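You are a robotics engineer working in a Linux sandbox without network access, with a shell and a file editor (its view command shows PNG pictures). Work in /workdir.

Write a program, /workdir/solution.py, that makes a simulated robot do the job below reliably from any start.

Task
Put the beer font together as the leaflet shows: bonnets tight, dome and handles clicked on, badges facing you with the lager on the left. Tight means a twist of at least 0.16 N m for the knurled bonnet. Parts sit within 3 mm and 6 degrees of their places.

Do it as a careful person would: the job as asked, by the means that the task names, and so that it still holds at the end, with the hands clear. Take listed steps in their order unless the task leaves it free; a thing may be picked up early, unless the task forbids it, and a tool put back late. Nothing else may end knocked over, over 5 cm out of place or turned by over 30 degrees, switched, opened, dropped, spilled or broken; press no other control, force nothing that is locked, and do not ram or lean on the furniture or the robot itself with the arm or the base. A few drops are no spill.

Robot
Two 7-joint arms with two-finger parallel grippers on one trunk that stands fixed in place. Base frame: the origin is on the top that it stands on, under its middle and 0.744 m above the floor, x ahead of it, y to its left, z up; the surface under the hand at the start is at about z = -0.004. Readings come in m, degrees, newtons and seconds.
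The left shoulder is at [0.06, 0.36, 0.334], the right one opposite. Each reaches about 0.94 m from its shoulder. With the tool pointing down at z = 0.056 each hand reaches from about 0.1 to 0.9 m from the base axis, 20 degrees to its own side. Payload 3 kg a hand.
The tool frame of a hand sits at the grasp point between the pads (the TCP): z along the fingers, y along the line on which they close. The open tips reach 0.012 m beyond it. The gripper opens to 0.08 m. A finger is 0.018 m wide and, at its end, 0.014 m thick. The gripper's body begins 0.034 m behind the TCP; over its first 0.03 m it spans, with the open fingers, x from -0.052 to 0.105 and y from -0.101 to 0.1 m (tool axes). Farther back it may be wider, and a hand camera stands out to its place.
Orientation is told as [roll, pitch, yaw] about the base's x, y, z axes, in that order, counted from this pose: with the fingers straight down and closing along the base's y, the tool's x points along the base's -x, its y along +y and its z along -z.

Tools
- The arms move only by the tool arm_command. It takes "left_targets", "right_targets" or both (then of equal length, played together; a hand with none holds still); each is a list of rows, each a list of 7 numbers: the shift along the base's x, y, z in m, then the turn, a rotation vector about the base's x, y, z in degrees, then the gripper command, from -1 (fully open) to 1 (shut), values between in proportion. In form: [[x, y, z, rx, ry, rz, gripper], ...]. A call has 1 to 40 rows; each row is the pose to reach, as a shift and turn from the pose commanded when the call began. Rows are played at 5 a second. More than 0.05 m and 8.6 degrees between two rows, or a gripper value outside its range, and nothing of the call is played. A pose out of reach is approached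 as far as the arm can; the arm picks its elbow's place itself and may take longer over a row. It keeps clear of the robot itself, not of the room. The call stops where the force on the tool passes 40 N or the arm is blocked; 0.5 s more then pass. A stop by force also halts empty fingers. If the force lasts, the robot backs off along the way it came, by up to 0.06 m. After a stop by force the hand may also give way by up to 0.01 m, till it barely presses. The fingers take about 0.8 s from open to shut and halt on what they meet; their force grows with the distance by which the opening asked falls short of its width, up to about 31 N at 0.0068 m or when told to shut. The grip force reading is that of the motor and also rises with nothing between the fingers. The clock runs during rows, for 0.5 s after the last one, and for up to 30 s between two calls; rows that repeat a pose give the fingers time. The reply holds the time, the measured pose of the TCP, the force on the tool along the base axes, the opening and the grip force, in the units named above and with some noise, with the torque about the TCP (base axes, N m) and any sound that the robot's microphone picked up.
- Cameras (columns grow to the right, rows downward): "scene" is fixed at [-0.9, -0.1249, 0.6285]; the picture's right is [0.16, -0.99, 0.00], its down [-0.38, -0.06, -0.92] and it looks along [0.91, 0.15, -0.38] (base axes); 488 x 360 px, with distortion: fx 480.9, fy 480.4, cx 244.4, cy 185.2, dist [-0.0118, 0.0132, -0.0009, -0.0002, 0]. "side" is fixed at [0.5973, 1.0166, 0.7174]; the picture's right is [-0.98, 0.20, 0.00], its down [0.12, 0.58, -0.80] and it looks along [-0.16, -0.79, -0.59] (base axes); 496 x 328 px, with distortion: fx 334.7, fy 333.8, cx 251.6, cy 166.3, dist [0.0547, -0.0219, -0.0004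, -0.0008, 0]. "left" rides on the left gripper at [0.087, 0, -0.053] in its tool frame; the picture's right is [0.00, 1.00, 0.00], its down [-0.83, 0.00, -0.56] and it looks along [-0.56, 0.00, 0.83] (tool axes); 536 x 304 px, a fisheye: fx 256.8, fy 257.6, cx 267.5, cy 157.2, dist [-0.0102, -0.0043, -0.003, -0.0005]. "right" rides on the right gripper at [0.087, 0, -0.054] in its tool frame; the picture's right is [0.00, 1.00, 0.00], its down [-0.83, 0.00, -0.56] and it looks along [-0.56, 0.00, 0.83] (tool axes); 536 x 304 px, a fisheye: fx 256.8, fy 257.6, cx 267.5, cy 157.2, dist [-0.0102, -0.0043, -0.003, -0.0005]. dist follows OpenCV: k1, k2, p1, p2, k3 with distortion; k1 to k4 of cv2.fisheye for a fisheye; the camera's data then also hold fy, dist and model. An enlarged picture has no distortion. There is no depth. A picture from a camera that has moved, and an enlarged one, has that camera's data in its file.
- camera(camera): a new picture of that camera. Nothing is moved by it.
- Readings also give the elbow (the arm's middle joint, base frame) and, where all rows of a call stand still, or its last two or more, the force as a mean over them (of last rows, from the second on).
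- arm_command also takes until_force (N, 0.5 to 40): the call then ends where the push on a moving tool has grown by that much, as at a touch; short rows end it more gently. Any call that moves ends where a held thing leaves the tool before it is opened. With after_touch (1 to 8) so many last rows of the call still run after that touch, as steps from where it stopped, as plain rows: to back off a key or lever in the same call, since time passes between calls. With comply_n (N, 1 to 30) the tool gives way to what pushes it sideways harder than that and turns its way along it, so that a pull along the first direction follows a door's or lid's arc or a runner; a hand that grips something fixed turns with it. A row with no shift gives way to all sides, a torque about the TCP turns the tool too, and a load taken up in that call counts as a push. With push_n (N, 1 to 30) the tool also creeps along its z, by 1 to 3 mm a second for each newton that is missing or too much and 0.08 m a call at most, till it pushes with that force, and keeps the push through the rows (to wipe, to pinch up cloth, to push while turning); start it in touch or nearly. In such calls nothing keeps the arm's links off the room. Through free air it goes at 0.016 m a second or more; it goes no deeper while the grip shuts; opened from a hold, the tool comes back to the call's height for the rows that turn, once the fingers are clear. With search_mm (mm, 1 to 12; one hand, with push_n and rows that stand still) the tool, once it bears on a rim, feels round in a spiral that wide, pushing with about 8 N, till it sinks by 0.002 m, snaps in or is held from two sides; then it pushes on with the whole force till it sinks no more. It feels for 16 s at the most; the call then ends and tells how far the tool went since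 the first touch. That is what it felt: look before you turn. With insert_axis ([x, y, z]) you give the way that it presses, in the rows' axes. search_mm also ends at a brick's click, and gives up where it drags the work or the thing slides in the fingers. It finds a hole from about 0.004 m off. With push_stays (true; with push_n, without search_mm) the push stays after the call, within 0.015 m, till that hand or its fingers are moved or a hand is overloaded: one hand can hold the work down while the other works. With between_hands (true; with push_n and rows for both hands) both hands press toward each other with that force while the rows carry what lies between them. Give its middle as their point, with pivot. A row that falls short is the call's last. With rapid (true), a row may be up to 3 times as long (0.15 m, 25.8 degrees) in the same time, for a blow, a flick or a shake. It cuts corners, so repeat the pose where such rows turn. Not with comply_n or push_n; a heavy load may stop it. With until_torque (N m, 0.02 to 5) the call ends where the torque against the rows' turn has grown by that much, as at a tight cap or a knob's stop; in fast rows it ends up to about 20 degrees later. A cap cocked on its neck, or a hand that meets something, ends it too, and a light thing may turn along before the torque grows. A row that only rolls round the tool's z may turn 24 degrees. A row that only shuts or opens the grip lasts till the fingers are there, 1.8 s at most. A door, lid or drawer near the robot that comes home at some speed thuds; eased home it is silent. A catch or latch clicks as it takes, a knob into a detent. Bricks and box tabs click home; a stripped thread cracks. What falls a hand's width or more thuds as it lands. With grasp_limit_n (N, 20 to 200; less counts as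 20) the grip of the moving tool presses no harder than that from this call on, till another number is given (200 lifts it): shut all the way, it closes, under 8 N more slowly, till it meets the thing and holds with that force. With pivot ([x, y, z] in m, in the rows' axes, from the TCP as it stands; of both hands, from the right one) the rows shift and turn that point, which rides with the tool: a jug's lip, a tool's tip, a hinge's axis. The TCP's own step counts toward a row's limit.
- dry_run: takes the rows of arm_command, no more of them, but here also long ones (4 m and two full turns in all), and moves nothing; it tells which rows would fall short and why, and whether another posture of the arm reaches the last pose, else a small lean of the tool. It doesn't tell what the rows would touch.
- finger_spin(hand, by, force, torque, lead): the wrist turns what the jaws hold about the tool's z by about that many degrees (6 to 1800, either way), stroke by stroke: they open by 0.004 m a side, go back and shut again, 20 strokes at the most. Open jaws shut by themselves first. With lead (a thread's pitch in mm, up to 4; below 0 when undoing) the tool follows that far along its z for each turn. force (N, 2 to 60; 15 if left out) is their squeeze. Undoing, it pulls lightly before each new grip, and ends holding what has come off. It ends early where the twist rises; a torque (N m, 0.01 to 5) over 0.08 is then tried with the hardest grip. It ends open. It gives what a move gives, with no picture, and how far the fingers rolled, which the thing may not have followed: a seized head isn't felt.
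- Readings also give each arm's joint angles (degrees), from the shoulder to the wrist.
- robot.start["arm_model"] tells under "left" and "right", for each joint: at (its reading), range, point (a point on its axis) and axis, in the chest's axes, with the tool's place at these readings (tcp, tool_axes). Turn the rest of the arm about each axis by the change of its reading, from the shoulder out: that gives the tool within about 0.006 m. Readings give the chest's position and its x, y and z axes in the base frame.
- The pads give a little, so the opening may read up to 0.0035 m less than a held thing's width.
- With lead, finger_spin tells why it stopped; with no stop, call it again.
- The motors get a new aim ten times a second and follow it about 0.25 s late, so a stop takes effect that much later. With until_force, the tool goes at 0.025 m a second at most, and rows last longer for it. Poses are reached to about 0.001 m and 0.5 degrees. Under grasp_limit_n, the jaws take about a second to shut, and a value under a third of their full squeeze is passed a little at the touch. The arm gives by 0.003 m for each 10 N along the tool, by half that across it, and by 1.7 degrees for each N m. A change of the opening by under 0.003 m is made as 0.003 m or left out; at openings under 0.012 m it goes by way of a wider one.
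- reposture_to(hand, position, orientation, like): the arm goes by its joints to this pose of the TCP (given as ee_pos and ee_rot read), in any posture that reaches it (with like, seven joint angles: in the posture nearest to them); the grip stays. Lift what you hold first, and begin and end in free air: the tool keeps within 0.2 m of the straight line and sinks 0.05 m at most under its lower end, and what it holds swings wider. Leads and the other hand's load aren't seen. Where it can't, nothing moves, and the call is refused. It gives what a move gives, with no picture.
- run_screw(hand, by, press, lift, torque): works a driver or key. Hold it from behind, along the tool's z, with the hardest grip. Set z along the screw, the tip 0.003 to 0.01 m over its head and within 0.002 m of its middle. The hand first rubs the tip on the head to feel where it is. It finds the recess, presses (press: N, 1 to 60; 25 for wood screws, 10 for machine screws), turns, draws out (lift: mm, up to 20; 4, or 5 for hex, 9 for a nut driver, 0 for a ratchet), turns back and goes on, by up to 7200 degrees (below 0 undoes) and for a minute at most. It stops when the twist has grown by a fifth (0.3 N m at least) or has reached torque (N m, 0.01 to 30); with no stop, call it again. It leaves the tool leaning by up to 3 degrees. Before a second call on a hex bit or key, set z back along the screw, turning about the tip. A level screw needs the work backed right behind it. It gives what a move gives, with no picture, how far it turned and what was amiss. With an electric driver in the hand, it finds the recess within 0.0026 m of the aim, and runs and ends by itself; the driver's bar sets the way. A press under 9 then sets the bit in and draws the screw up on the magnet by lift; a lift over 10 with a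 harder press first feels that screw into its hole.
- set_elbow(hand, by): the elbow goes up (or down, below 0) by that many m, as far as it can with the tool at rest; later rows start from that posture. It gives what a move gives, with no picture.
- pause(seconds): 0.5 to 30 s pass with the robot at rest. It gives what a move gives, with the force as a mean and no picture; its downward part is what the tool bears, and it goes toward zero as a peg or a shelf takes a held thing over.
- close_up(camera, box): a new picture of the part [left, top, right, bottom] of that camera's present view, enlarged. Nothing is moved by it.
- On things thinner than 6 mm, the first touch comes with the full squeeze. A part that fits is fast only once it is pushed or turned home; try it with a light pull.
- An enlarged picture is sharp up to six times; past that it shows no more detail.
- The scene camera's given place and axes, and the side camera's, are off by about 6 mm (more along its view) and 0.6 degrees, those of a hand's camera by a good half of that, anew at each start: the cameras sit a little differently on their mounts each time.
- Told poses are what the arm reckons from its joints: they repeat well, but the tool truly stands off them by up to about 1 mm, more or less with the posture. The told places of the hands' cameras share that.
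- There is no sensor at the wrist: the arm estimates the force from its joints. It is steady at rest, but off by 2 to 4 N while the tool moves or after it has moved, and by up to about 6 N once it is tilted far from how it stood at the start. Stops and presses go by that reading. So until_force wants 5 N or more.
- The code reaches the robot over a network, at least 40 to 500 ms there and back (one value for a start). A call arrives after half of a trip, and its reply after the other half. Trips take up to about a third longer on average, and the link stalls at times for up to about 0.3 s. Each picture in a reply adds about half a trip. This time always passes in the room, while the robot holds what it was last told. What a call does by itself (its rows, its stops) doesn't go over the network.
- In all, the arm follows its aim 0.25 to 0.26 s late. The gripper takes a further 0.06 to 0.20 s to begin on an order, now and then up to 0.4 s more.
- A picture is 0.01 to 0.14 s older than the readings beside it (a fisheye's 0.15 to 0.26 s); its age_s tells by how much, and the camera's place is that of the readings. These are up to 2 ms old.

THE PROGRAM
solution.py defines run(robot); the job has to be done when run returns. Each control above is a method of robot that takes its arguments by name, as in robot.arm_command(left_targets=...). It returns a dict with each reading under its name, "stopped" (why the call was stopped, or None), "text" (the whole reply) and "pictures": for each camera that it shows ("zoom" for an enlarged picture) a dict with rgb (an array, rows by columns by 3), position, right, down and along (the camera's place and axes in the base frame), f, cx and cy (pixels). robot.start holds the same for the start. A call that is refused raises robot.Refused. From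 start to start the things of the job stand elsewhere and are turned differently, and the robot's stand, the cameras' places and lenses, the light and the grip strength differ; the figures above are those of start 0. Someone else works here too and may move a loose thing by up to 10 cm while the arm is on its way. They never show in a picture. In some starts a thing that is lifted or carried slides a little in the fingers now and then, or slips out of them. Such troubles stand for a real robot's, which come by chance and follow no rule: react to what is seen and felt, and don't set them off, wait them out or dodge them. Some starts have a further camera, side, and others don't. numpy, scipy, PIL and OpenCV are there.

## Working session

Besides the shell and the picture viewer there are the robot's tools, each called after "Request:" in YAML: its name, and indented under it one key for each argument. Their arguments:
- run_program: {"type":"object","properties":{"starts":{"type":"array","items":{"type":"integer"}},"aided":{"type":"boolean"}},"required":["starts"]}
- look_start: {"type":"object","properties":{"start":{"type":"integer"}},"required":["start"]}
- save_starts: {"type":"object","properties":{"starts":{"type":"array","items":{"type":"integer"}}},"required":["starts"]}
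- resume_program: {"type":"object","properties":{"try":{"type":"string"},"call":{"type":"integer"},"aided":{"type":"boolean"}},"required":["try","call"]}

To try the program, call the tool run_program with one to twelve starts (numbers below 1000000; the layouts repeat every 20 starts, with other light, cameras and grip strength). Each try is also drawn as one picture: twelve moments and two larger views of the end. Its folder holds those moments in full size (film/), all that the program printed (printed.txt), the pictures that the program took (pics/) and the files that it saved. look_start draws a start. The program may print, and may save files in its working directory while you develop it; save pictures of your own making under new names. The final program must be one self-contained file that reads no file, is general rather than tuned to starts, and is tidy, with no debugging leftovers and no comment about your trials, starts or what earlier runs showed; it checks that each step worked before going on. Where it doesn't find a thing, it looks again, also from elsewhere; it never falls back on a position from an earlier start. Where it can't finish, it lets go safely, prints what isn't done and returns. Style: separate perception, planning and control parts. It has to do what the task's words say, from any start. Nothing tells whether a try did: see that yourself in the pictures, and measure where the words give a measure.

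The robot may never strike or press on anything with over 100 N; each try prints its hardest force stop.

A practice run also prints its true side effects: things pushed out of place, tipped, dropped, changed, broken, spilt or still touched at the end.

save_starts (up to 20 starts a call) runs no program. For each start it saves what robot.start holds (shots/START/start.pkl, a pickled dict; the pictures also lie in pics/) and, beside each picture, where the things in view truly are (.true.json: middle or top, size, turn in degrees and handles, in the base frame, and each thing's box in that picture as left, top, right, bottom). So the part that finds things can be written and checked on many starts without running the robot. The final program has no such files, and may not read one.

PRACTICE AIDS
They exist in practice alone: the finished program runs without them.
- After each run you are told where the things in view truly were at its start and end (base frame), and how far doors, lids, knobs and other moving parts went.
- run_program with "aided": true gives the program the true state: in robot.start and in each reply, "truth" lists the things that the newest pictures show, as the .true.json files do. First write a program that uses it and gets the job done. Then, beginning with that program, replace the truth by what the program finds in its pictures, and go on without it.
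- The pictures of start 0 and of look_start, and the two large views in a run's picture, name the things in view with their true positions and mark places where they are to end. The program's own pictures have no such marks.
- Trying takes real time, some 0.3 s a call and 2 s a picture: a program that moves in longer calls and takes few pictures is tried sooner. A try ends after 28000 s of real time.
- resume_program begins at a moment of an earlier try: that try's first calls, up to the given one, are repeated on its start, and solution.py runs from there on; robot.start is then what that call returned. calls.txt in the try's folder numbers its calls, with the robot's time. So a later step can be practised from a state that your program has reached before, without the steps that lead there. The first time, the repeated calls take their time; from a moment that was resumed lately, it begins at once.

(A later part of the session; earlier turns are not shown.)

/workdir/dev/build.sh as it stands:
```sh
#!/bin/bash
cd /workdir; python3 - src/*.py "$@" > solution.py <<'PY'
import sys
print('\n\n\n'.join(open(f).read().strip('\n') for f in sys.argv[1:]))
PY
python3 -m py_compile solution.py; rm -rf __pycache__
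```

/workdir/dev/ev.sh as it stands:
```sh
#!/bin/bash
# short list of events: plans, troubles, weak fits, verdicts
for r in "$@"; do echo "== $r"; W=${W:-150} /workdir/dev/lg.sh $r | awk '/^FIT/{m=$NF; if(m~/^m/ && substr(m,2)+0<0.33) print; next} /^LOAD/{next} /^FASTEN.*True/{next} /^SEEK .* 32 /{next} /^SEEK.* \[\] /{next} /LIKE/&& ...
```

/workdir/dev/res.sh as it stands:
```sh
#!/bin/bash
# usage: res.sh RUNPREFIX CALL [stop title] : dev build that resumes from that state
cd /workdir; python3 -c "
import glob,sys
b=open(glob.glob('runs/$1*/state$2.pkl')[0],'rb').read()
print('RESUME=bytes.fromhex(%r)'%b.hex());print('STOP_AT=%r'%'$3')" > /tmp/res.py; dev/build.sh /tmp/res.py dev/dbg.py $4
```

```bash
cd /workdir; cat src/o_fitter.py
```

```text
class Handler:
    """Takes parts up and sets them down. Its forces are in newtons."""

    TOUCH, BUMP = 7, 12
    GENTLE, UNLIMITED = 20, 200
    DOUBTFUL, CERTAIN = 0.22, 0.32

    def __init__(self, rig):
        self.rig, self.planner, self.scene = rig, rig.planner, rig.scene
        self.haven = None

    @contextlib.contextmanager
    def visit(self, arm, approach):
        """Brings an arm to the start of an approach, and back out if something there goes wrong."""
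        if approach.cost == math.inf:
            raise Setback(f"the {arm.side} arm has no room")
        if not arm.load and arm.opening != approach.opening:
            arm.set_opening(approach.opening)
        self.haven = None
        try:
            self.rig.go(arm, approach.posture)
            yield
        except Setback as setback:
            if isinstance(setback, Obstruction):
                self.planner.shun(arm, approach)
            if self.haven is not None and arm.miss(self.haven) > 0.003:
                arm.push(self.haven, 0.05, None if arm.load else self.BUMP)
            raise

    def advance(self, arm, pose):
        """Moves on to a pose that should be in free air, and then is the one to fall back on."""
        arm.move(pose, 0.05, self.BUMP)
        self.haven = pose

    def withdraw(self, arm, pose):
        self.haven = pose
        arm.move(pose, 0.05, None if arm.load else self.BUMP)

    def look_in(self, arm, approach, balls):
        """Views of balls in the room, taken from two places on the way in."""
        views = []
        for pose in approach.poses[:2]:
            self.advance(arm, pose)
            for view in arm.camera.views_of(balls):
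                view.hand += [arm.held] if arm.load else []
                views.append(view)
        return views

    def inspect(self, plan):
        """Looks closely at a plan's part. Returns how well it is seen, and the part as seen."""
        scene, part = self.scene, plan.part
        views = self.look_in(plan.arm, plan.approach, framing(part, 0.01))
        score, seen = find_from_near(part, views, scene.near(part, views))
        scene.loose.remove(part)
        if score < self.DOUBTFUL:
            scene.disprove(part)
            raise Setback(f"the {part.kind} is not where it was")
        scene.loose.append(seen)
        return score, seen

    def take(self, plan):
        arm = plan.arm
        with self.visit(arm, plan.approach):
            score, seen = self.inspect(plan)
            try:
                approach = self.grasp(plan, seen)
            except Obstruction:
                self.planner.failed_holds.append((seen.kind, plan.hold))
                if score < self.CERTAIN:
                    self.scene.loose.remove(seen)
                    self.scene.mislaid.append(seen)
                raise
            self.scene.loose.remove(seen)
            self.lift(arm, approach)

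    def lift(self, arm, approach):
        for pose in approach.poses[3:]:
            self.withdraw(arm, pose)
        self.check_load(arm)

    def take_by_feel(self, plan, part):
        """Takes a part from where it ought to be, right below the hand. Says whether it was."""
        try:
            approach = self.grasp(plan, part)
        except Setback:
            return False
        self.lift(plan.arm, approach)
        return True

    def grasp(self, plan, part):
        """Closes the fingers on a part as it was just seen. Returns the approach that it took."""
        arm, hold, approach = plan.arm, plan.hold, self.planner.adjusted(plan, part)
        if approach is None:
            raise Setback(f"the {part.kind} lies otherwise than it seemed")
        near, grasp = approach.poses[1:3]
        if approach.opening != arm.opening:
            arm.set_opening(approach.opening)
        arm.move(near, within=0.001)
        if arm.push(grasp, 0.025, self.TOUCH):
            arm.lower(-0.001, 0.025)
        if arm.miss(grasp) > (0.007 if is_large(part) else 0.003):
            raise Obstruction("the fingers meet something")
        slack = apply(inverse(arm.pose), grasp[:3, 3]) * [1, 0, 1] * (not is_large(part))
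        arm.set_opening(0.0, grasp_limit_n=self.GENTLE if part.kind == "seal" else self.UNLIMITED)
        exact = hold.cost < MAKESHIFT and part.kind != "seal"
        least = max(0.85 * hold.width - 0.0015, 0.001) if exact else 0.003
        if not least < arm.width < 1.1 * hold.width + 0.0015:
            arm.set_opening(approach.opening)
            raise Obstruction(f"the fingers did not close on the {part.kind}")
        arm.load = part.at(shift(slack) @ inverse(hold.grip))
        arm.source = Place(shift(off_the_feet(part)) @ part.pose)
        return approach

    def check_load(self, arm):
        """Looks at how the load sits in the fingers, and notes where it was lost if it is gone."""
        views = arm.camera.views_of(framing(arm.held, 0.008))
        if arm.width < 0.001:
            self.scene.mislaid.append(arm.held)
            arm.load = None
            raise Setback(f"the {self.scene.mislaid[-1].kind} has slipped out of the fingers")
        score, seen = find_in_hand(arm.held, views)
        if score > 0.2:
            arm.load = arm.load.at(inverse(views[0].tool) @ seen.pose)

    def let_go(self, arm, approach):
        """Opens the fingers, and returns the two poses that lead out."""
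        arm.load = None
        arm.set_opening(approach.opening)
        return shift(arm.pose[:3, 3] - approach.poses[2, :3, 3]) @ approach.poses[3:]

    def set_down(self, arm, wanted, seat):
        """Sets the load down at the wanted place, or else where there is room."""
        place, approach = self.planner.to_set_down(arm, wanted, seat)
        with self.visit(arm, approach):
            self.advance(arm, approach.poses[1])
            self.check_load(arm)
            part = arm.load.at(place.pose)
            lowest, floor = (thing.surface(0.01)[:, 2].min() for thing in (arm.held, part))
            arm.lower(lowest - floor + (0.0005 if part.kind == "seal" else 0.006), 0.01, self.TOUCH)
            rolls = is_round(part) and is_awry(part)
            (self.scene.mislaid if rolls else self.scene.loose).append(part)
            for pose in self.let_go(arm, approach):
                self.withdraw(arm, pose)

    def put_back(self, arm, seat):
        """Empties a hand: where its load came from, else where there is room, else right below."""
        for _ in range(3):
            with contextlib.suppress(Setback):
                if arm.load:
                    self.check_load(arm)
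                    self.set_down(arm, arm.source, seat)
        if arm.load:
            above = arm.aim
            arm.lower(above[2, 3] - self.scene.table, 0.025, self.TOUCH)
            self.scene.mislaid.append(arm.held)
            arm.load = None
            arm.set_opening(arm.width + 0.012)
            arm.push(above, 0.05)


class Fitter(Handler):
    """Puts parts on their seats and makes them fast."""

    FIRM = 29
    TIGHT = 0.3  # N m; the leaflet's 0.16 with a margin for the error of the reading
    FASTENED = ("piston", "bonnet", "dome", "handle")

    def install(self, arm, step):
        """Puts the load on its seat. Says whether it is then felt and seen to be home."""
        approach = self.planner.to_release(arm, step.place(self.scene.font))
        with self.visit(arm, approach):
            font = self.sight_seat(arm, step, approach)
            seat = approach.poses[2] @ arm.load.pose
            seat[:3, 3] = font.point(step.seat)
            arm.heard = ""
            tries = ([self.press_in, self.press_in, self.feel_in, self.press_in, self.feel_in]
                     if step.kind == "piston" else [self.feel_in] * 2)
            if not any(self.enter(arm, step, font, seat, lower_in) for lower_in in tries):
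                raise Obstruction(f"the {step.title} does not go in")
            self.scene.fitted[step] = arm.load.at(seat)
            return self.secure(arm, step, font, approach)

    def mend(self, step):
        """Looks again at a part that may not be home, and fastens it anew if it is in its seat.

        The grid is fitted anew, for it is hard to see how it lies once an end is down in the tray.
        """
        scene, part = self.scene, self.scene.fitted[step]
        plan = self.planner.to_regrasp(part)
        with self.visit(plan.arm, plan.approach):
            views = self.look_in(plan.arm, plan.approach, framing(part, 0.025))
            font = scene.font_near(step.seat, views)
            seen = self.seen_on_seat(step, font, views)
            if seen and step.is_home(font, seen) and step.kind != "bonnet":
                return True
            if seen and step.has_entered(font, seen) and step.kind in self.FASTENED:
                scene.fitted[step] = part.at(shift(seen.ball()[0] - part.ball()[0]) @ part.pose)
                return self.secure(plan.arm, step, font, self.grasp(plan, scene.fitted[step]))
            del scene.fitted[step]
            if step.kind != "grid" or not self.take_by_feel(plan, part):
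                (scene.loose if seen else scene.mislaid).append(seen or part)
                raise Setback(f"the {step.title} is not in its place")
        return self.install(plan.arm, step)

    def sight_seat(self, arm, step, approach):
        seated = arm.load.at(self.scene.font.frame(*step.seat))
        height = self.scene.font.point(0, 0, (step.mouth + step.snag) / 2)[2]
        balls = [((*middle[:2], height), radius) for middle, radius in framing(seated, 0.015)]
        return self.scene.font_near(step.seat, self.look_in(arm, approach, balls))

    def seen_on_seat(self, step, font, views):
        """The step's part as the views show it at its seat, or None."""
        part = self.scene.fitted[step].at(font.frame(*step.seat))
        others = [font, *(thing for other, thing in self.scene.fitted.items() if other != step)]
        score, seen = find_seated(part, views, others)
        if score > {"tray": 0.18, "grid": 0.18, "seal": 0.35}.get(step.kind, 0.3):
            return seen
        return part if step.kind == "seal" and shows_seal(views, font, step.seat) else None

    def enter(self, arm, step, font, seat, lower_in):
        """Lowers the load into its seat in the given manner, or else lifts it again. Says which."""
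        self.check_load(arm)
        seated = seat @ inverse(arm.load.pose)
        hover = shift(((step.mouth - step.seat[2]) * font.scale + 4) * MM * UP) @ seated
        if not self.planner.allows(arm, [hover, shift(0.002 * UP) @ seated]):
            raise Setback(f"the {step.kind} has shifted too far in the fingers")
        arm.descend(hover, self.BUMP)
        if step.kind == "seal":
            arm.push(seated, 0.01, self.TOUCH)
            return True
        if lower_in(arm, step, font, seated):
            return True
        arm.move(shift(0.02 * UP) @ hover, 0.03)
        return False

    def feel_in(self, arm, step, font, seated):
        """Lowers the load lightly, and feels round for the way if it bears on a rim."""
        for again in (False, True):
            if again:
                arm.play(np.zeros((3, 6)), push_n=8 if is_large(step) else 10,
                         search_mm=2.5 if step.kind == "grid" else 4, insert_axis=[0, 0, -1])
            arm.lower(arm.aim[2, 3] - seated[2, 3] + 0.012, 0.011, self.TOUCH)
            if font.drawn(arm.held.origin)[2] < step.snag + again:
                return True
        return False

    def press_in(self, arm, step, font, seated):
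        """Lowers a piston lightly. If a tight seal holds it up, it drives that down for a new try.

        Pressing may shift the piston in the fingers, so only a light touch tells that it is in.
        """
        arm.lower(arm.aim[2, 3] - seated[2, 3] + 0.012, 0.011, self.TOUCH)
        if font.drawn(arm.held.origin)[2] < step.snag:
            return True
        arm.press(seated, self.FIRM)
        return False

    def secure(self, arm, step, font, approach):
        """Fastens a seated load and withdraws. Says whether it is felt and seen to be home."""
        try:
            fast = self.fasten(arm, step, font)
        finally:
            way_out = self.let_go(arm, approach)
        views = []
        for pose in way_out:
            self.withdraw(arm, pose)
            views += arm.camera.views_of(framing(self.scene.fitted[step], 0.012))
        seen = self.seen_on_seat(step, font, views)
        return fast and seen is not None and step.is_home(font, seen)

    def fasten(self, arm, step, font):
        """Screws, presses or clicks the load home. Says if it was felt or heard to get there."""
        offset = font.point(step.seat) - arm.held.origin
        if step.kind == "bonnet":
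            aside = length((arm.pose[:3, 3] - font.point(step.seat))[:2])
            return aside < 0.002 and angle_between(arm.pose[:3, 2], -UP) < 2.5 and self.screw(arm)
        if step.kind in self.FASTENED:
            arm.lower(arm.aim[2, 3] - arm.pose[2, 3], 0.02)
            if step.kind == "piston":
                arm.press(shift(offset) @ arm.pose, self.FIRM)
                return font.drawn(arm.held.origin)[2] < step.seat[2] + 2
            arm.lower(0.028, 0.008, self.FIRM)
            return "snap" in arm.heard
        if step.kind != "seal":
            arm.push(shift(*0.6 * offset[:2], 0.001) @ arm.aim, 0.005)
        return True

    def screw(self, arm):
        """Runs the bonnet down, then twists it once more to measure that it is tight."""
        start, posture = arm.pose, arm.posture
        for _ in range(3):
            stopped = arm.call("finger_spin", hand=arm.side, by=1800, force=15, torque=self.TIGHT,
                               lead=1.5)
            arm.opening = arm.width
            if length((arm.pose - start)[:2, 3]) > 0.005:
                arm.lower(-0.02, 0.025)
                return False
            if stopped:
                break
        grasp = shift((arm.pose[2, 3] - start[2, 3]) * UP) @ start
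        halfway = arm.kinematics.tool((posture + arm.posture) / 2)[0]
        for degrees in (-math.degrees(difference(start, halfway)[5]), -20, -10):
            arm.move(grasp @ turn("z", degrees))
        arm.set_opening(0.0)
        twist = np.radians(np.outer(np.arange(1, 31), [0, 0, 0, 0, 0, -0.7]))
        return "torque" in (arm.play(twist, until_torque=self.TIGHT) or "")
```

Request:
resume_program:
  try: "050_start111"
  call: 187

```text
start 111: the program crashed; ended at 413 s after 61 calls; force stops 0; side effects: none; picture: runs/051_start111/film.png
truly, at the start (base frame, m): steel drip tray middle [0.322, 0.383, 0.006], turned 15.0 degrees; black drip grid middle [0.122, 0.023, 0.004], turned -89.0 degrees; red seat seal middle [0.238, 0.218, -0.002], turned -157.0 degrees; white piston middle [0.237, -0.044, 0.018], turned -176.0 degrees; yellow lager badge middle [0.345, -0.121, 0.032], turned -96.0 degrees; red seat seal middle [0.553, 0.021, -0.002], turned 151.0 degrees; white piston middle [0.228, -0.218, 0.018], turned 27.0 degrees; green cider badge middle [0.336, -0.218, 0.032], turned -96.0 degrees; knurled bonnet middle [0.463, 0.284, 0.001], turned 175.0 degrees; black tap handle middle [0.483, -0.161, 0.005], turned 54.0 degrees; knurled bonnet middle [0.461, 0.42, 0.001], turned 83.0 degrees; black tap handle middle [0.453, -0.206, 0.005], turned 146.0 degrees; copper dome cap middle [0.371, 0.535, 0.008], turned 153.0 degrees; font leaflet middle [0.623, 0.357, 0.12], turned -98.0 degrees; pillar candle middle [0.939, -0.159, 0.156], turned 84.0 degrees; pillar candle middle [0.952, -0.03, 0.168], turned 84.0 degrees
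truly, at the end (base frame, m): steel drip tray middle [0.318, 0.103, 0.012], turned -96.0 degrees; black drip grid middle [0.319, 0.104, 0.026], turned 84.0 degrees; red seat seal middle [0.354, 0.162, 0.195], turned -159.0 degrees; white piston middle [0.236, -0.044, 0.018], turned -175.0 degrees; yellow lager badge middle [0.345, -0.121, 0.032], turned -96.0 degrees; red seat seal middle [0.553, 0.021, -0.002], turned 151.0 degrees; white piston middle [0.228, -0.218, 0.018], turned 27.0 degrees; green cider badge middle [0.336, -0.218, 0.032], turned -96.0 degrees; knurled bonnet middle [0.463, 0.284, 0.001], turned 175.0 degrees; black tap handle middle [0.483, -0.161, 0.005], turned 54.0 degrees; knurled bonnet middle [0.461, 0.42, 0.001], turned 83.0 degrees; black tap handle middle [0.453, -0.206, 0.005], turned 146.0 degrees; copper dome cap middle [0.371, 0.535, 0.008], turned 153.0 degrees
Traceback (most recent call last):
  File "solution.py", line 3188, in run
    try: _run(S)
         ~~~~^^^
  File "solution.py", line 3041, in run
    Job(robot).run()
    ~~~~~~~~~~~~~~^^
  File "solution.py", line 3028, in run
    if self.do(step):
       ~~~~~~~^^^^^^
  File "solution.py", line 3172, in do
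    return d0(self,step)
  File "solution.py", line 3011, in do
    if self.attempt(step):
       ~~~~~~~~~~~~^^^^^^
  File "solution.py", line 2991, in attempt
    return self.fitter.mend(step) if step in self.rig.scene.fitted else self.move_for(step)
                                                                        ~~~~~~~~~~~~~^^^^^^
  File "solution.py", line 2974, in move_for
    return fitter.install(plan.arm, step)
           ~~~~~~~~~~~~~~^^^^^^^^^^^^^^^^
  File "solution.py", line 2758, in install
    if not any(self.enter(arm, step, font, seat, lower_in) for lower_in in tries):
           ~~~^^^^^^^^^^^^^^^^^^^^^^^^^^^^^^^^^^^^^^^^^^^^^^^^^^^^^^^^^^^^^^^^^^^
  File "solution.py", line 2758, in <genexpr>
    if not any(self.enter(arm, step, font, seat, lower_in) for lower_in in tries):
               ~~~~~~~~~~^^^^^^^^^^^^^^^^^^^^^^^^^^^^^^^^^
  File "solution.py", line 3123, in f
    r=f0(self,*a,**k);fn(r,self,*a);return r
                      ~~^^^^^^^^^^^
TypeError: _install.<locals>.<lambda>() takes 6 positional arguments but 7 were given
```

```bash
cd /workdir; cat src/m_control.py src/p_job.py
```

```text
# ======================================================================================
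# Control
# ======================================================================================

class Setback(Exception):
    """Something did not work; the step may be tried again."""


class Obstruction(Setback):
    """An arm did not get where it was to go; it had better try another way."""


class Refusal(Obstruction):
    """The robot has turned a call down, and nothing has moved."""


class Impasse(Exception):
    """The job cannot go on."""


def trouble(stopped):
    """What it means that a move through free air was stopped for this reason."""
    return (Setback if "left the tool" in stopped else Obstruction)(stopped)


class Arm:
    """Moves one arm and its fingers. Both arms share the newest readings.

    Aim and opening are what it was last told. The pose of its load is kept in the tool frame.
    """

    def __init__(self, robot, side, readings):
        self.robot, self.side, self.readings = robot, side, readings
        self.kinematics = Kinematics(side, robot.start)
        self.aim, self.opening = self.pose, WIDEST
        self.load, self.source, self.heard = None, None, ""
        self.resting, self.parked = True, False
        self.camera = Camera(self, robot.start["pictures"][side])

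    def reading(self, name):
        return np.array(self.readings[f"{self.side}_{name}"], float)

    @property
    def pose(self):
        pose = shift(self.reading("ee_pos"))
        pose[:3, :3] = Rotation.from_euler("xyz", self.reading("ee_rot"), degrees=True).as_matrix()
        return pose @ DOWNWARD

    @property
    def posture(self):
        return self.reading("joint angles")

    @property
    def width(self):
        return float(self.reading("width"))

    @property
    def held(self):
        """The load, where it is in the room."""
        return self.load.at(self.pose @ self.load.pose)

    def obstacle(self, posture=PARKED):
        """This arm, in a posture, as the other one has to see it."""
        kinematics = self.kinematics
        frames = kinematics.frames(posture)
        hand = apply(frames[0, -1],
                     np.array([(0, 0, -20), (0, 65, -75), (0, -65, -75), (70, 0, -75)]) * MM)
        return Balls(np.vstack([kinematics.balls(frames)[0], hand]),
                     np.concatenate([kinematics.radii, [0.06] * len(hand)]) + 0.024)

    def call(self, name, **arguments):
        try:
            reply = getattr(self.robot, name)(**arguments)
        except self.robot.Refused as refusal:
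            raise Refusal(refusal) from refusal
        self.readings.update(reply)
        self.resting = name == "pause"
        self.heard += str(reply.get("heard", ""))
        if reply["stopped"] or "hand" in arguments or "push_n" in arguments:
            self.aim = self.pose
        return reply["stopped"]

    def rest(self, seconds=0.5):
        self.call("pause", seconds=seconds)

    def play(self, steps, **options):
        """Plays steps from the aim as rows. Returns why that was stopped, or None."""
        grip = np.clip(1 - 2 * self.opening / WIDEST, -1, 1)
        rows = [[*step[:3], *np.degrees(step[3:]), grip] for step in steps]
        self.aim = nudged(self.aim, steps[-1])
        return self.call("arm_command", **{f"{self.side}_targets": np.array(rows).tolist()},
                         **options)

    def push(self, goal, speed, force=None):
        """Moves the tool straight toward a pose, until it is there or meets that force."""
        step = difference(self.aim, goal)
        count = min(math.ceil(max(length(step[:3]) / (speed * 0.2), length(step[3:]) / 0.1, 1)), 40)
        return self.play([step * (k + 1) / count for k in range(count)],
                         **({"until_force": force} if force else {}))

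    def lower(self, distance, speed, force=None):
        return self.push(shift(-distance * UP) @ self.aim, speed, force)

    def miss(self, goal):
        return length(difference(self.pose, goal) * np.repeat([1, 0.05], 3))

    def move(self, goal, speed=0.06, force=None, within=0.002):
        """Moves the tool straight to a pose, through what should be free air."""
        for again in (False, True):
            if self.miss(goal) < (0.002 if again else within):
                return
            if again:
                self.aim = self.pose
            stopped = self.push(goal, speed, force)
            if stopped:
                raise trouble(stopped)
        if self.miss(goal) > 0.004:
            raise Obstruction(f"the {self.side} arm falls short")

    def descend(self, goal, force):
        """Comes down to a pose in two moves; the second makes up for what the first has missed."""
        self.move(shift(0.004 * UP) @ goal, force=force)
        self.aim = self.pose
        self.move(goal, force=force)

    def press(self, goal, force):
        """Presses down to a pose with up to that force, then eases off.

        The arm gives sideways under a load, so it goes in small steps that make up for that.
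        """
        limit = self.reading("force")[2] + force
        for _ in range(40):
            step = difference(self.pose, goal)
            if step[2] > 0.001 or self.reading("force")[2] > limit:
                break
            step[:2] -= np.clip(step[:2], -0.0003, 0.0003)
            if self.play([np.array([*step[:2], -0.0015, *0.5 * step[3:]])]):
                break
        self.push(shift((self.pose[2, 3] - goal[2, 3]) * UP) @ goal, 0.02)

    def set_opening(self, opening, **options):
        self.opening = opening
        if self.play(np.zeros((3, 6)), **options):
            self.play(np.zeros((3, 6)))

    def travel(self, space, goal):
        """Goes round the obstacles to a posture.

        A move that the robot turns down is tried in stages, by other routes, then as plain rows.
        """
        failed = []
        for _ in range(10):
            other = 0 < len(failed) < 4 and space.route(self.posture, goal, failed)
            route = other or space.route(self.posture, goal) or space.detour(self.posture, goal)
            if not route:
                break
            for posture in route:
                made = (self.reposture(posture)
                        or all(map(self.reposture, np.linspace(self.posture, posture, 5)[1:]))
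                        or (failed and not other and self.glide(space, posture)))
                astray = self.kinematics.apart(self.posture, posture) > 0.03
                if not made or (astray and posture is not route[-1]):
                    failed.append(np.concatenate([self.posture, posture]))
                    break
            else:
                return
        raise Obstruction(f"the {self.side} arm finds no way")

    def glide(self, space, posture):
        """Takes the tool by rows along the way that it would go by the joints."""
        count = int(np.abs(posture - self.posture).sum() / 3.5) + 2
        poses = self.kinematics.tool(np.linspace(self.posture, posture, count)[1:])
        for stretch in np.array_split(poses, count // 16 + 1):
            if space.follow(stretch[None], self.posture[None])[1][0] == math.inf:
                return False
            stopped = self.play([difference(self.aim, pose) for pose in stretch])
            if stopped:
                raise trouble(stopped)
            if self.miss(stretch[-1]) > 0.006:
                self.push(self.pose, 0.1)
                return False
        return True

    def reposture(self, posture):
        pose = self.kinematics.tool(posture)[0] @ DOWNWARD
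        angles = Rotation.from_matrix(pose[:3, :3]).as_euler("xyz", degrees=True)
        try:
            stopped = self.call("reposture_to", hand=self.side, position=pose[:3, 3].tolist(),
                                orientation=angles.tolist(), like=posture.tolist())
        except Refusal:
            return False
        if stopped:
            raise trouble(stopped)
        return True


class Camera:
    """The camera on a hand.

    Its correction says how it truly sits on its mount, and its cast how it shows white.
    """

    def __init__(self, arm, picture):
        self.arm = arm
        self.correction, self.cast = np.eye(4), np.array([1, 0.9, 0.8])
        self.focal = np.array([picture["f"], picture["fy"]])
        self.centre = np.array([picture["cx"], picture["cy"]])
        self.size = np.array(picture["rgb"].shape[1::-1])
        self.mount = inverse(arm.pose) @ View(picture, self, arm.pose, arm.width).told

    def enlarge(self, box):
        arm = self.arm
        if not arm.resting:
            arm.rest()
        reply = arm.robot.close_up(camera=arm.side, box=[float(value) for value in box])
        return View(reply["pictures"]["zoom"], self, arm.pose, arm.width)

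    def view_of(self, middle, radius):
        """An enlarged picture of a ball in the room."""
        local = apply(inverse(self.arm.pose @ self.mount @ self.correction), middle)
        aside = math.atan2(length(local[:2]), local[2])
        pixel = np.clip(self.centre + self.focal * aside * unit(local[:2]), 0, self.size)
        half = np.clip(self.focal[0] * math.atan(radius / length(local)), 25, 150)
        return self.enlarge([*np.maximum(pixel - half, 0), *np.minimum(pixel + half, self.size)])

    def views_of(self, balls):
        return [self.view_of(middle, radius) for middle, radius in balls]

    def overview(self):
        """Most of what the camera sees, in three enlarged pictures."""
        return [self.enlarge(np.reshape(box * self.size, -1)) for box in
                np.array([[(0.3, 0), (0.7, 0.74)], [(0.11, 0.07), (0.37, 0.74)],
                          [(0.63, 0.07), (0.89, 0.74)]])]

    def views_of_pads(self):
        arm = self.arm
        views = [self.view_of(apply(arm.pose, (0.006, side * (arm.width / 2 + 0.006), 0.003)), 0.02)
                 for side in (1, -1)]
        for view in views:
            view.hand = []
        return views


class Rig:
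    """Both arms. One works at a time, while the other is parked."""

    def __init__(self, robot):
        readings = dict(robot.start)
        self.arms = [Arm(robot, side, readings) for side in SIDES]
        self.planner = Planner(UnknownScene(), self.arms)

    @property
    def scene(self):
        return self.planner.scene

    def nearest_first(self):
        return sorted(self.arms, key=lambda arm: arm.parked)

    def go(self, arm, posture):
        for other in self.arms:
            if other is not arm:
                self.park(other)
        arm.parked = False
        arm.travel(self.planner.space(arm, load=arm.load), posture)

    def park(self, arm):
        if not arm.parked:
            others = [other.obstacle(other.posture) for other in self.arms if other is not arm]
            arm.travel(Space(arm.kinematics, self.planner.obstacles() + others, self.scene.table,
                             arm.width, arm.load), PARKED)
            arm.parked = True


# ======================================================================================
# The job
# ======================================================================================

def leaflet_steps():
    steps = [Step("drip tray", "tray", (TRAY_X, 0, 6.4), 11, 8.4),
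             Step("drip grid", "grid", (TRAY_X, 0, 23), 31, 24.3)]
    for side, sign in SIDES.items():
        steps += [Step(f"{side} {kind}", kind, (TAP_X, sign * TAP_Y, height), mouth, snag)
                  for kind, height, mouth, snag in (("seal", TAP_TOP - 3, TAP_TOP, TAP_TOP),
                                                    ("piston", 195, 219, 204),
                                                    ("bonnet", 202.8, 245, 216))]
    steps.append(Step("dome", "dome", (0, 0, 227.3), COLUMN_TOP, 231.8))
    steps += [Step(kind, kind, (0, SIDES[side] * TAP_Y, 211), SLOT_TOP, 215)
              for kind, side in (("lager badge", "left"), ("cider badge", "right"))]
    steps += [Step(f"{side} handle", "handle", (TAP_X, sign * TAP_Y, 228), 245, 238)
              for side, sign in SIDES.items()]
    return steps


class Job:
    """Works through the leaflet."""

    ATTEMPTS, DOUBTS = 20, 4

    def __init__(self, robot):
        self.rig = Rig(robot)
        self.scout = Scout(self.rig)
        self.steps, self.done = leaflet_steps(), []
        self.fitter = None

    def prepare(self):
        self.scout.take_stock([step.kind for step in self.steps])
        self.fitter = Fitter(self.rig)

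    def seat_of(self, part):
        scene = self.rig.scene
        steps = [step for step in self.steps if step.kind == part.kind]
        return min(steps, key=lambda step: step in scene.fitted).place(scene.font)

    def parts_for(self, step):
        """The loose parts that would do for a step. Whatever is missing is looked for first."""
        scene = self.rig.scene
        while scene.mislaid:
            part = scene.mislaid.pop()
            self.scout.find(part.kind, part.ball()[0])
        if all(part.kind != step.kind for part in scene.loose):
            self.scout.find(step.kind)
        parts = [part for part in scene.loose if part.kind == step.kind]
        if not parts:
            raise Impasse(f"no {step.kind} is to be found")
        return parts

    def in_the_way(self, step, part):
        """The loose parts that lie on a step's seat, or that the tray and its grid would hem in."""
        scene = self.rig.scene
        seated = part.at(step.place(scene.font).pose)
        yield from scene.beside(seated, 0.006)
        if is_large(step):
            fittings = [Thing(large.kind, KINDS[large.kind].solids, large.place(scene.font).pose,
                              part.scale) for large in filter(is_large, self.steps)]
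            for other in scene.beside(seated, 0.2)[::-1]:
                if not is_large(other) and self.rig.planner.is_hemmed_in(other, fittings):
                    yield other

    def plans_for(self, step, parts):
        """Plans to clear the way, to move the step's part, and to make room around that part."""
        scene, planner = self.rig.scene, self.rig.planner
        for other in self.in_the_way(step, parts[0]):
            yield planner.to_shift(other, self.seat_of(other))[1]
        yield planner.choose(parts, step)
        for other in scene.beside(parts[0], 0.06):
            yield planner.to_shift(other, self.seat_of(other))[1]

    def move_for(self, step):
        """Moves one part toward a step. Says whether the step is done by that."""
        scene, fitter = self.rig.scene, self.fitter
        parts = self.parts_for(step)
        plan = next(filter(None, self.plans_for(step, parts)), None)
        if plan is None:
            scene.loose.remove(parts[0])
            scene.disprove(parts[0])
            raise Setback(f"the {step.kind} is out of reach where it seems to be")
        fitter.take(plan)
        if plan.stopover is None:
            return fitter.install(plan.arm, step)
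        fitter.set_down(plan.arm, plan.stopover, self.seat_of(plan.part))
        return False

    def suspect_seat(self, step):
        """A part that went missing over its seat, and has not fallen beside it, may be in there."""
        scene = self.rig.scene
        seat = step.place(scene.font).pose
        for part in scene.mislaid[-1:]:
            if part.kind == step.kind and length((part.origin - seat[:3, 3])[:2]) < 0.012:
                scene.mislaid.remove(part)
                if not self.scout.find_below(part):
                    scene.fitted[step] = part.at(seat)

    def attempt(self, step):
        """Moves one part, or mends the step's own, and ends with empty hands."""
        try:
            return self.fitter.mend(step) if step in self.rig.scene.fitted else self.move_for(step)
        finally:
            for arm in self.rig.arms:
                if arm.load:
                    self.fitter.put_back(arm, self.seat_of(arm.load))

    def check_print(self, step):
        """Takes a badge that does not read right from the front for loose again."""
        scene = self.rig.scene
        seen = self.scout.read(scene.fitted[step])
        if seen is not scene.fitted[step]:
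            del scene.fitted[step]
            scene.loose.append(seen)
            raise Setback(f"the {step.title} is the wrong way round")

    def do(self, step):
        """Works at a step. Says whether it is done; if not, its part is at least on the seat."""
        fitted, doubts = self.rig.scene.fitted, 0
        for left in range(self.ATTEMPTS, 0, -1):
            try:
                if self.attempt(step):
                    if is_badge(step):
                        self.check_print(step)
                    return True
            except Setback as setback:
                print(f"{step.title}: {setback}")
                if not doubts and step not in fitted:
                    self.suspect_seat(step)
            doubts = doubts + 1 if step in fitted else 0
            if doubts == self.DOUBTS or (doubts and left < self.DOUBTS):
                return False
        raise Impasse(f"the {step.title} has failed too often")

    def run(self):
        try:
            self.prepare()
            for step in self.steps:
                if self.do(step):
                    self.done.append(step)
                    print(f"{step.title}: done")
        except (Impasse, Setback) as reason:
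            print(f"Stopped: {reason}.")
        for arm in self.rig.arms:
            with contextlib.suppress(Setback):
                self.rig.park(arm)
        undone = [step.title for step in self.steps if step not in self.done]
        print("Not done: " + ", ".join(undone) if undone else "The font is put together.")


def run(robot):
    Job(robot).run()
```

```bash
cd /workdir; cat dev/dbg.py | head -110; cat dev/e.sh dev/lg.sh
```

```text
import pickle, time, os
np.set_printoptions(suppress=True,linewidth=200,precision=2)
class Spy:
    "logs every call; keeps the pictures' data"
    def __init__(s,robot):
        s.r=robot;s.start=robot.start;s.Refused=robot.Refused;s.n=0;s.f=open('log.txt','w');s.t0=time.time();s.truth=[];s.k=0;s.setbacks=0;s.dump=open('fits.pkl','wb');s.views=open('views.pkl','wb')
    def log(s,*a):
        print(*a,file=s.f,flush=True)
    def __getattr__(s,name):
        def call(**kw):
            side=kw.get('hand') or kw.get('camera') or ('left' if 'left_targets' in kw else 'right' if 'right_targets' in kw else s.__dict__.get('side','left'))
            s.side=side
            brief=' '.join(f'{k}={v}' if not k.endswith('targets') else f'{len(v)}x{np.round(np.array(v[-1][:3])*1e3,1).tolist()}' for k,v in kw.items() if k not in('hand','camera','position','orientation','like','box','seconds'))
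            try: o=getattr(s.r,name)(**kw)
            except s.Refused as e:
                s.log('REFUSED',name,side,np.round(kw.get('like',[])),np.round(kw.get('position',[]),3),e);raise
            s.n+=1
            if s.n>globals().get('MAX_CALLS',1100): raise SystemExit
            if 'time' in o:
                std=('stopped','text','time','pictures','truth','chest position','chest axes','head pan, tilt')
                extra={k:v for k,v in o.items() if k not in std and not k.startswith(('left_','right_')) and 'joints allow' not in k and not k.startswith(('stopped in','stops so far','the hardest','hardest press')) and 'fingers rolled' not in k}
                s.log(f"  #{s.n} t{o['time']:.0f}/{time.time()-s.t0:.0f}",name[:5],side[0],brief,np.round(np.array(o[side+'_ee_pos'])*1e3,1).tolist(),'F',o[side+'_force'],'w',round(o[side+'_width']*1e3,1),o[side+'_gripper_force'],np.round(o[side+'_joint angles']).astype(int).tolist() if name=='reposture_to' else '','LIKE '+str(np.round(kw['like'])) if 'like' in kw and np.abs(np.array(kw['like'])-o[side+'_joint angles']).max()>8 else '','M',o[side+'_moment'],'R',o[side+'_ee_rot'],'STOP '+o['stopped'][11:].replace(' hand): the force on the tool changed by as much as was asked',' uf)').replace('; the commanded pose now lies on the row\'s line, as far along as the tool got','') if o['stopped'] else '','EXTRA '+str(extra) if extra else '')
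                if name=='finger_spin' or o['stopped'] or 'search_mm' in kw: print(s.n,o['text'],file=open('texts.txt','a'))
            if o.get('truth'): s.truth=o['truth'];print(s.n,o['truth'],file=open('truth.txt','a'))
            return o
        return call
def pack(v):
    return dict(n=v.n,f=v.focal,cx=v.centre[0],cy=v.centre[1],told=v.told,side=v.camera.arm.side,corr=v.camera.correction.copy(),cast=getattr(v.camera,'cast',None),hand=(v.tool,v.opening),more=v.hand)
def _tile(v,th,others,size=300):
    k=size/max(v.rgb.shape[:2]);im=cv2.resize((255*(v.rgb[...,::-1]/255.)**0.75).astype(np.uint8),None,fx=k,fy=k,interpolation=cv2.INTER_AREA)
    P,_=v.outline(th,v.pixel_size(th.ball()[0])*9,others)
    for u,w in (v.project(P)+.5)*k-.5: cv2.circle(im,(int(u*16),int(w*16)),8,(0,255,0),-1,cv2.LINE_AA,4)
    return im[::-1,::-1]
def _install(S):
    import sys
    G=globals();depth=[0]
    e0=Camera.enlarge
    def enlarge(self,box):
        v=e0(self,box);v.n=S.n;pickle.dump((S.n,cv2.imencode('.jpg',v.rgb,[cv2.IMWRITE_JPEG_QUALITY,95])[1],pack(v)),S.views);S.views.flush();return v
    Camera.enlarge=enlarge
    def wrapfit(name,oi):
        f0=G[name]
        def f(*a,**k):
            depth[0]+=1
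            try: r=f0(*a,**k)
            finally: depth[0]-=1
            g,V=a[:2]
            if depth[0]==0 and 0<len(V)<=4 and g.kind!='pads':
                th=r[1] if isinstance(r,tuple) else r;oth=a[oi] if len(a)>oi else k.get('others',());S.k+=1
                R=V[-1].tool[:3,:3];who=sys._getframe(1).f_code.co_name
                c=g.drawn(g.ball()[0]) if g.kind!='font' else g.drawn(V[-1].tool[:3,3])
                S.log(f'FIT{S.k} {who} {g.kind} tool-d',(th.point(c)-g.point(c))@R*1e3,np.degrees(difference(g.pose,th.pose)[3:]@R),f's{th.scale/g.scale:.3f} g{grade(g,V,.0004,oth):.2f}>{grade(th,V,.0004,oth):.2f}',f'm{r[0]:.2f}' if isinstance(r,tuple) else '')
                cv2.imwrite(f'f{S.k}.jpg',np.hstack([_tile(v,th,oth) for v in V]))
                pickle.dump((S.k,who,g,th,[pack(v) for v in V],list(oth)),S.dump);S.dump.flush()
            return r
        G[name]=f
    wrapfit('fit',4);wrapfit('settle',4)
    for n,i in (('find_in_hand',9),('find_seated',2),('find_from_near',2)):
        if n in G: wrapfit(n,i)
    s0=Scene.seek
    def seek(self,name,views,*a,**k):
        t=time.time();depth[0]+=1
        try: r=s0(self,name,views,*a,**k)
        finally: depth[0]-=1
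        S.log('SEEK',name,len(views),[(round(float(m),2),(th.ball()[0]*1e3).round().tolist(),round(float(th.axis[2]),2)) for m,th in r],f'{time.time()-t:.0f}s')
        pickle.dump(([pack(v) for v in views],self),open(f'seek{S.n}_{name[:4]}.pkl','wb'));return r
    Scene.seek=seek
    c0=Planner.choose
    def choose(self,parts,step,*a,**k):
        t=time.time();pickle.dump((self.scene,step),open(f'scene{S.n}.pkl','wb'));r=c0(self,parts,step,*a,**k)
        S.log(f'CHOOSE @{S.n}',step.title,r and (r[1].side,'tilt',round(angle_between(r[2].grip[:3,2],-UP)*np.sign(r[2].grip[2,0]+1e-9)),round(float(r[2].cost),2),round(float(r[3].cost),2),round(float(r[3].opening),3)),f'{time.time()-t:.0f}s');return r
    Planner.choose=choose
    def after(cls,name,fn):
        f0=getattr(cls,name)
        def f(self,*a,**k):
            r=f0(self,*a,**k);fn(r,self,*a);return r
        setattr(cls,name,f)
    def true(kind,near):
        c=[x for x in S.truth if kind in x['name']]
        return min(c,key=lambda x:length(x['centre']-near)) if c else None
    def cmp(th):
        m=th.point(th.drawn(th.corners()).min(0)/2+th.drawn(th.corners()).max(0)/2);x=true(th.kind,m)
        return '' if not x else f"true-belief {((x['centre']-m)*1e3).round(1)} tilt {x.get('tilt',0)}/{angle_between(th.axis,UP):.0f}"
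    after(Fitter,'enter',lambda r,self,arm,step,font,seat:S.log('ENTER',step.title,r,font.drawn(arm.held.origin)-step.seat,cmp(arm.held)))
    after(Fitter,'fasten',lambda r,self,arm,step,*a:S.log('FASTEN',step.title,r))
    after(Handler,'check_load',lambda r,self,arm:S.log('LOAD',cmp(arm.held)))
    after(Fitter,'seen_on_seat',lambda r,self,step,font,views:S.log('SEEN',step.title,r and (step.is_home(font,r),font.drawn(r.origin)-step.seat,cmp(r))))
    after(Planner,'to_regrasp',lambda r,self,part:S.log('MEND',part.kind,r.arm.side,r.hold.cost,r.approach.cost))
    after(Planner,'to_shift',lambda r,self,part,seat:S.log('SHIFT',part.kind,r[0],r[1] and (r[1].arm.side,r[1].hold.cost,r[1].stopover.pose[:3,3].round(3))))
    after(Scout,'read',lambda r,self,b:S.log('READ',r is b))
    if 'DROPS' in G:
        # DROPS: {step title: list of moments ('low' / 'high')}; opens the fingers behind the program's back
        def drop(self,arm):
            if G['DROPS'].get(S.step) and G['DROPS'][S.step][0]==sys._getframe(1).f_locals['when']:
                G['DROPS'][S.step].pop(0);S.log('DROP',arm.load.kind,(arm.pose[:3,3]*1e3).round())
                arm.set_opening(min(arm.width+.02,.08));arm.rest(1);arm.set_opening(0.);S.setbacks-=2
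        t0=Handler.take
        def take(self,plan):
            t0(self,plan);when='low';drop(self,plan.arm)
            if plan.arm.width<.001: self.check_load(plan.arm)
        Handler.take=take
        r0=Arm.reposture
        def reposture(self,q):
            r=r0(self,q);when='high'
            if self.load and r:
                drop(None,self)
                if self.width<.001: raise Setback('left the tool')
            return r
        Arm.reposture=reposture
#!/bin/bash
/workdir/dev/ev.sh "$@" | grep -v 'EXTRA {head' | grep -v '^ENTER.*True\|^SEEN.*True\|seen_on_seat seal\|^CHOOSE.*None\|^SHIFT.*inf\|^REFUSED\|left the tool$\|has slipped\|^#.* finge' | awk '/^CHOOSE/{split($0,a,","); if(a[4]+a[5]<4) next} /check_load/{if(substr($NF,2)+0>0.2) next} {print}' | sed -E 's/SETBACK the//; s/\.0([],])/\1/g; s/([0-9]\.[0-9][0-9])[0-9]{5,}/\1/g; s/ where it seems to be//; s/^(FIT[0-9]+ [a-z_]+ [a-z ]+) .* g/\1 g/; s/ [0-9]+s$//' | uniq
#!/bin/bash
# usage: lg.sh RUN [lo hi] : events only, or all calls between two call numbers
d=$(ls -d /workdir/runs/*$1* | tail -1)
if [ -z "$2" ]; then grep -E "^[A-Z]|EXTRA|LIKE|STOP" $d/log.txt | grep -vE "^STEP|STOP.* uf\)" ; else awk -v lo=$2 -v hi=$3 '/^  #/{n=substr($1,2)+0} n>=lo&&n<=hi' $d/log.txt | grep -v " pause "; fi | sed -E 's/^ +//; s/ +/ /g; s/, /,/g; s/\[ /[/g; s/ \]/]/g; s/t[0-9]+\/[0-9]+ //; s/arm_c //; s/until_force/uf/; s/tool-d //; s/true-belief /T/; s/find_//; s/np.float64//g; s/np.(True|False)_/\1/g; s/array//g' | if [ -z "$M" ]; then sed -E 's/M \[[^]]*\] R \[[^]]*\]//'; else cat; fi | cut -c1-${W:-210}
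```

```bash
cd /workdir; sed -i "s/lambda r,self,arm,step,font,seat:S.log('ENTER'/lambda r,self,arm,step,font,*a:S.log('ENTER'/" dev/dbg.py; dev/res.sh 050_start111 187 'right bonnet'; grep -c . solution.py
```

```text
2669
```

Request:
resume_program:
  try: "050_start111"
  call: 187

```text
start 111: the program ran to its end; ended at 757 s after 241 calls; force stops 0; side effects: none; picture: runs/052_start111/film.png
truly, at the start (base frame, m): steel drip tray middle [0.322, 0.383, 0.006], turned 15.0 degrees; black drip grid middle [0.122, 0.023, 0.004], turned -89.0 degrees; red seat seal middle [0.238, 0.218, -0.002], turned -157.0 degrees; white piston middle [0.237, -0.044, 0.018], turned -176.0 degrees; yellow lager badge middle [0.345, -0.121, 0.032], turned -96.0 degrees; red seat seal middle [0.553, 0.021, -0.002], turned 151.0 degrees; white piston middle [0.228, -0.218, 0.018], turned 27.0 degrees; green cider badge middle [0.336, -0.218, 0.032], turned -96.0 degrees; knurled bonnet middle [0.463, 0.284, 0.001], turned 175.0 degrees; black tap handle middle [0.483, -0.161, 0.005], turned 54.0 degrees; knurled bonnet middle [0.461, 0.42, 0.001], turned 83.0 degrees; black tap handle middle [0.453, -0.206, 0.005], turned 146.0 degrees; copper dome cap middle [0.371, 0.535, 0.008], turned 153.0 degrees; font leaflet middle [0.623, 0.357, 0.12], turned -98.0 degrees; pillar candle middle [0.939, -0.159, 0.156], turned 84.0 degrees; pillar candle middle [0.952, -0.03, 0.168], turned 84.0 degrees
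truly, at the end (base frame, m): steel drip tray middle [0.318, 0.103, 0.012], turned -96.0 degrees; black drip grid middle [0.319, 0.104, 0.026], turned 84.0 degrees; red seat seal middle [0.353, 0.162, 0.181], turned -159.0 degrees; white piston middle [0.353, 0.162, 0.209], turned 30.0 degrees; yellow lager badge middle [0.345, -0.121, 0.032], turned -96.0 degrees; white piston middle [0.341, 0.041, 0.21], turned -139.0 degrees; green cider badge middle [0.336, -0.218, 0.032], turned -96.0 degrees; knurled bonnet middle [0.463, 0.284, 0.001], turned 175.0 degrees; black tap handle middle [0.483, -0.161, 0.005], turned 54.0 degrees; knurled bonnet middle [0.353, 0.162, 0.2], turned -29.0 degrees; black tap handle middle [0.453, -0.206, 0.005], turned 146.0 degrees; copper dome cap middle [0.371, 0.535, 0.008], turned 153.0 degrees
left piston: done
left bonnet: done
right seal: the seal is not where it was
right seal: the seal is out of reach where it seems to be
right seal: done
right piston: done
```

```bash
cd /workdir; dev/lg.sh 052_start111 | head -70; grep -n "ENTER" runs/052_start111/log.txt
```

```text
CHOOSE @1 left piston ('right','tilt',0,0.0,0.61,0.026) 1s
FIT1 inspect piston [0.56 0.31 -1.31] [0.18 -0.78 -0.02] s1.000 g0.46>0.62 m0.55
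FIT2 check_load piston [0.42 -0.04 0.32] [-0.36 -0.39 -0.] s1.003 g0.36>0.50 m0.43
LOAD 
FIT3 font_near font [-0.38 -0.83 -0.5] [0. -0. -0.] s1.000 g0.16>0.33 
FIT4 check_load piston [-0.26 -0.1 -0.73] [-0.09 0. -0.] s1.001 g0.29>0.41 m0.40
LOAD 
ENTER left piston False [-0.17 -0.32 48.8] 
FIT5 check_load piston [0.19 0.1 -3.82] [0.15 -0.53 0.] s1.009 g0.14>0.54 m0.50
LOAD 
ENTER left piston False [-0.23 -0.17 47.98] 
FIT6 check_load piston [0.08 -0.6 -0.51] [0.04 -0.04 0.] s1.009 g0.16>0.53 m0.50
LOAD 
#77 r 3x[0.0,0.0,0.0] push_n=10 search_mm=4 insert_axis=[0,0,-1] [352.2,159.9,228.0] F [-0.4,2.4,3.6] w 11.0 32.2  STOP row 3 (right hand): it sank and bears again,or is held from two sides; the commanded pose 
ENTER left piston True [0.19 1.24 0.6] 
FASTEN left piston True
FIT7 seen_on_seat piston [-0.03 0.35 -0.49] [1.04 1.29 -0.] s1.000 g0.32>0.68 m0.68
SEEN left piston (True,([0.27,0.47,0.51]),'')
CHOOSE @93 left bonnet ('left','tilt',0,0.0,0.3,0.047) 2s
#95 repos r [604.9,-454.4,389.7] F [1.1,-0.5,2.2] w 26.0 0.1 [3,-1,-12,112,-1,70,-82] LIKE [-13. -1. 4. 112. -1. 69. -82.]  
FIT8 inspect bonnet [-0.55 0.42 -0.47] [-1.3 -0.24 -0.21] s1.000 g0.41>0.67 m0.60
FIT9 check_load bonnet [0.08 0.43 0.02] [-0.29 -0.5 -0.] s0.999 g0.42>0.43 m0.33
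LOAD 
FIT10 font_near font [0.04 0.2 -0.72] [0.01 -0.02 -0.03] s1.000 g0.39>0.38 
FIT11 check_load bonnet [0.05 -0.05 0.09] [0.39 1.07 -0.] s1.006 g0.71>0.75 m0.64
LOAD 
ENTER left bonnet True [0.35 0.09 3.82] 
#121 finge l by=1800 force=15 torque=0.3 lead=1.5 [353.5,161.6,207.8] F [-1.0,0.0,0.4] w 49.1 0.0  EXTRA {'strokes': 7}
#122 finge l by=1800 force=15 torque=0.3 lead=1.5 [353.3,161.3,207.6] F [0.2,1.0,-0.4] w 49.1 0.0  STOP t the wrist rose to the torque asked for EXTRA {'strokes': 2}
#127 l 30x[0.0,0.0,0.0] until_torque=0.3 [354.0,160.8,207.4] F [-1.3,0.4,0.6] w 31.9 32.2  STOP row 14 (left hand): the torque grew by the amount asked; the commanded pose is now the measured one 
FASTEN left bonnet True
FIT12 seen_on_seat bonnet [-0.52 -0.12 1.01] [-1.17 -0.47 -0.02] s1.000 g0.55>0.59 m0.59
SEEN left bonnet (True,([0.46,-0.36,-1.04]),'')
CHOOSE @134 right seal ('left','tilt',10,1.25,1.07,0.029) 2s
FIT13 inspect seal [-0.59 -0.04 0.74] [-0.28 1.45 -0.06] s1.000 g0.23>0.25 m-0.00
SETBACK the seal is not where it was
SEEK seal 8 [(0.8,[507.0,60.0,0.0],-0.37)] 1s
SHIFT seal inf None
CHOOSE @155 right seal None 2s
SETBACK the seal is out of reach where it seems to be
SEEK seal 8 [(0.61,[507.0,60.0,1.0],1.0)] 2s
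SHIFT seal 7.722663509578894 ('right',3.75,([0.16,0.15,-0.01]))
CHOOSE @167 right seal ('left','tilt',30,3.75,1.81,0.029) 28s
FIT14 inspect seal [-0.54 0.62 1.28] [-2.26 1.09 1.06] s1.000 g0.43>0.72 m0.81
FIT15 check_load seal [0.03 0.08 0.55] [-0. -0.01 0.] s0.993 g0.12>0.52 m0.51
LOAD 
FIT16 font_near font [-0.72 -0.39 -0.23] [-0. 0. 0.] s1.000 g0.08>0.27 
FIT17 check_load seal [-0.01 0.09 0.32] [0.01 0.13 -0.] s0.995 g0.21>0.49 m0.42
LOAD 
ENTER right seal True [0.16 0.52 0.14] 
FASTEN right seal True
FIT18 seen_on_seat seal [3.35 -0.18 -2.45] [0.23 -6.4 0.22] s1.000 g0.04>0.27 m0.27
SEEN right seal (True,([-0.,0.,0.]),'')
CHOOSE @198 right piston ('left','tilt',0,0.0,0.21,0.026) 0s
FIT19 inspect piston [-0.71 -0.41 -1.05] [-0.1 0.06 0.02] s1.000 g0.26>0.58 m0.58
FIT20 check_load piston [0.21 0.2 0.12] [0.67 -0.3 0.] s1.014 g0.33>0.41 m0.39
LOAD 
FIT21 font_near font [-0.51 0.81 -0.76] [0.01 -0. -0.] s1.000 g0.12>0.47 
FIT22 check_load piston [0.08 -0.03 -0.66] [0.26 0.23 0.] s1.015 g0.46>0.38 m0.33
LOAD 
ENTER right piston True [0.29 -0.2 5.62] 
FASTEN right piston True
FIT23 seen_on_seat piston [1.25 0.06 -0.96] [-0.51 1.91 0.01] s1.000 g0.61>0.64 m0.64
SEEN right piston (True,([-1.29,-1.68,1.01]),'')
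53:ENTER left piston False [-0.17 -0.32 48.8 ] 
76:ENTER left piston False [-0.23 -0.17 47.98] 
85:ENTER left piston True [0.19 1.24 0.6 ] 
131:ENTER left bonnet True [0.35 0.09 3.82] 
197:ENTER right seal True [0.16 0.52 0.14] 
232:ENTER right piston True [ 0.29 -0.2   5.62] 
```

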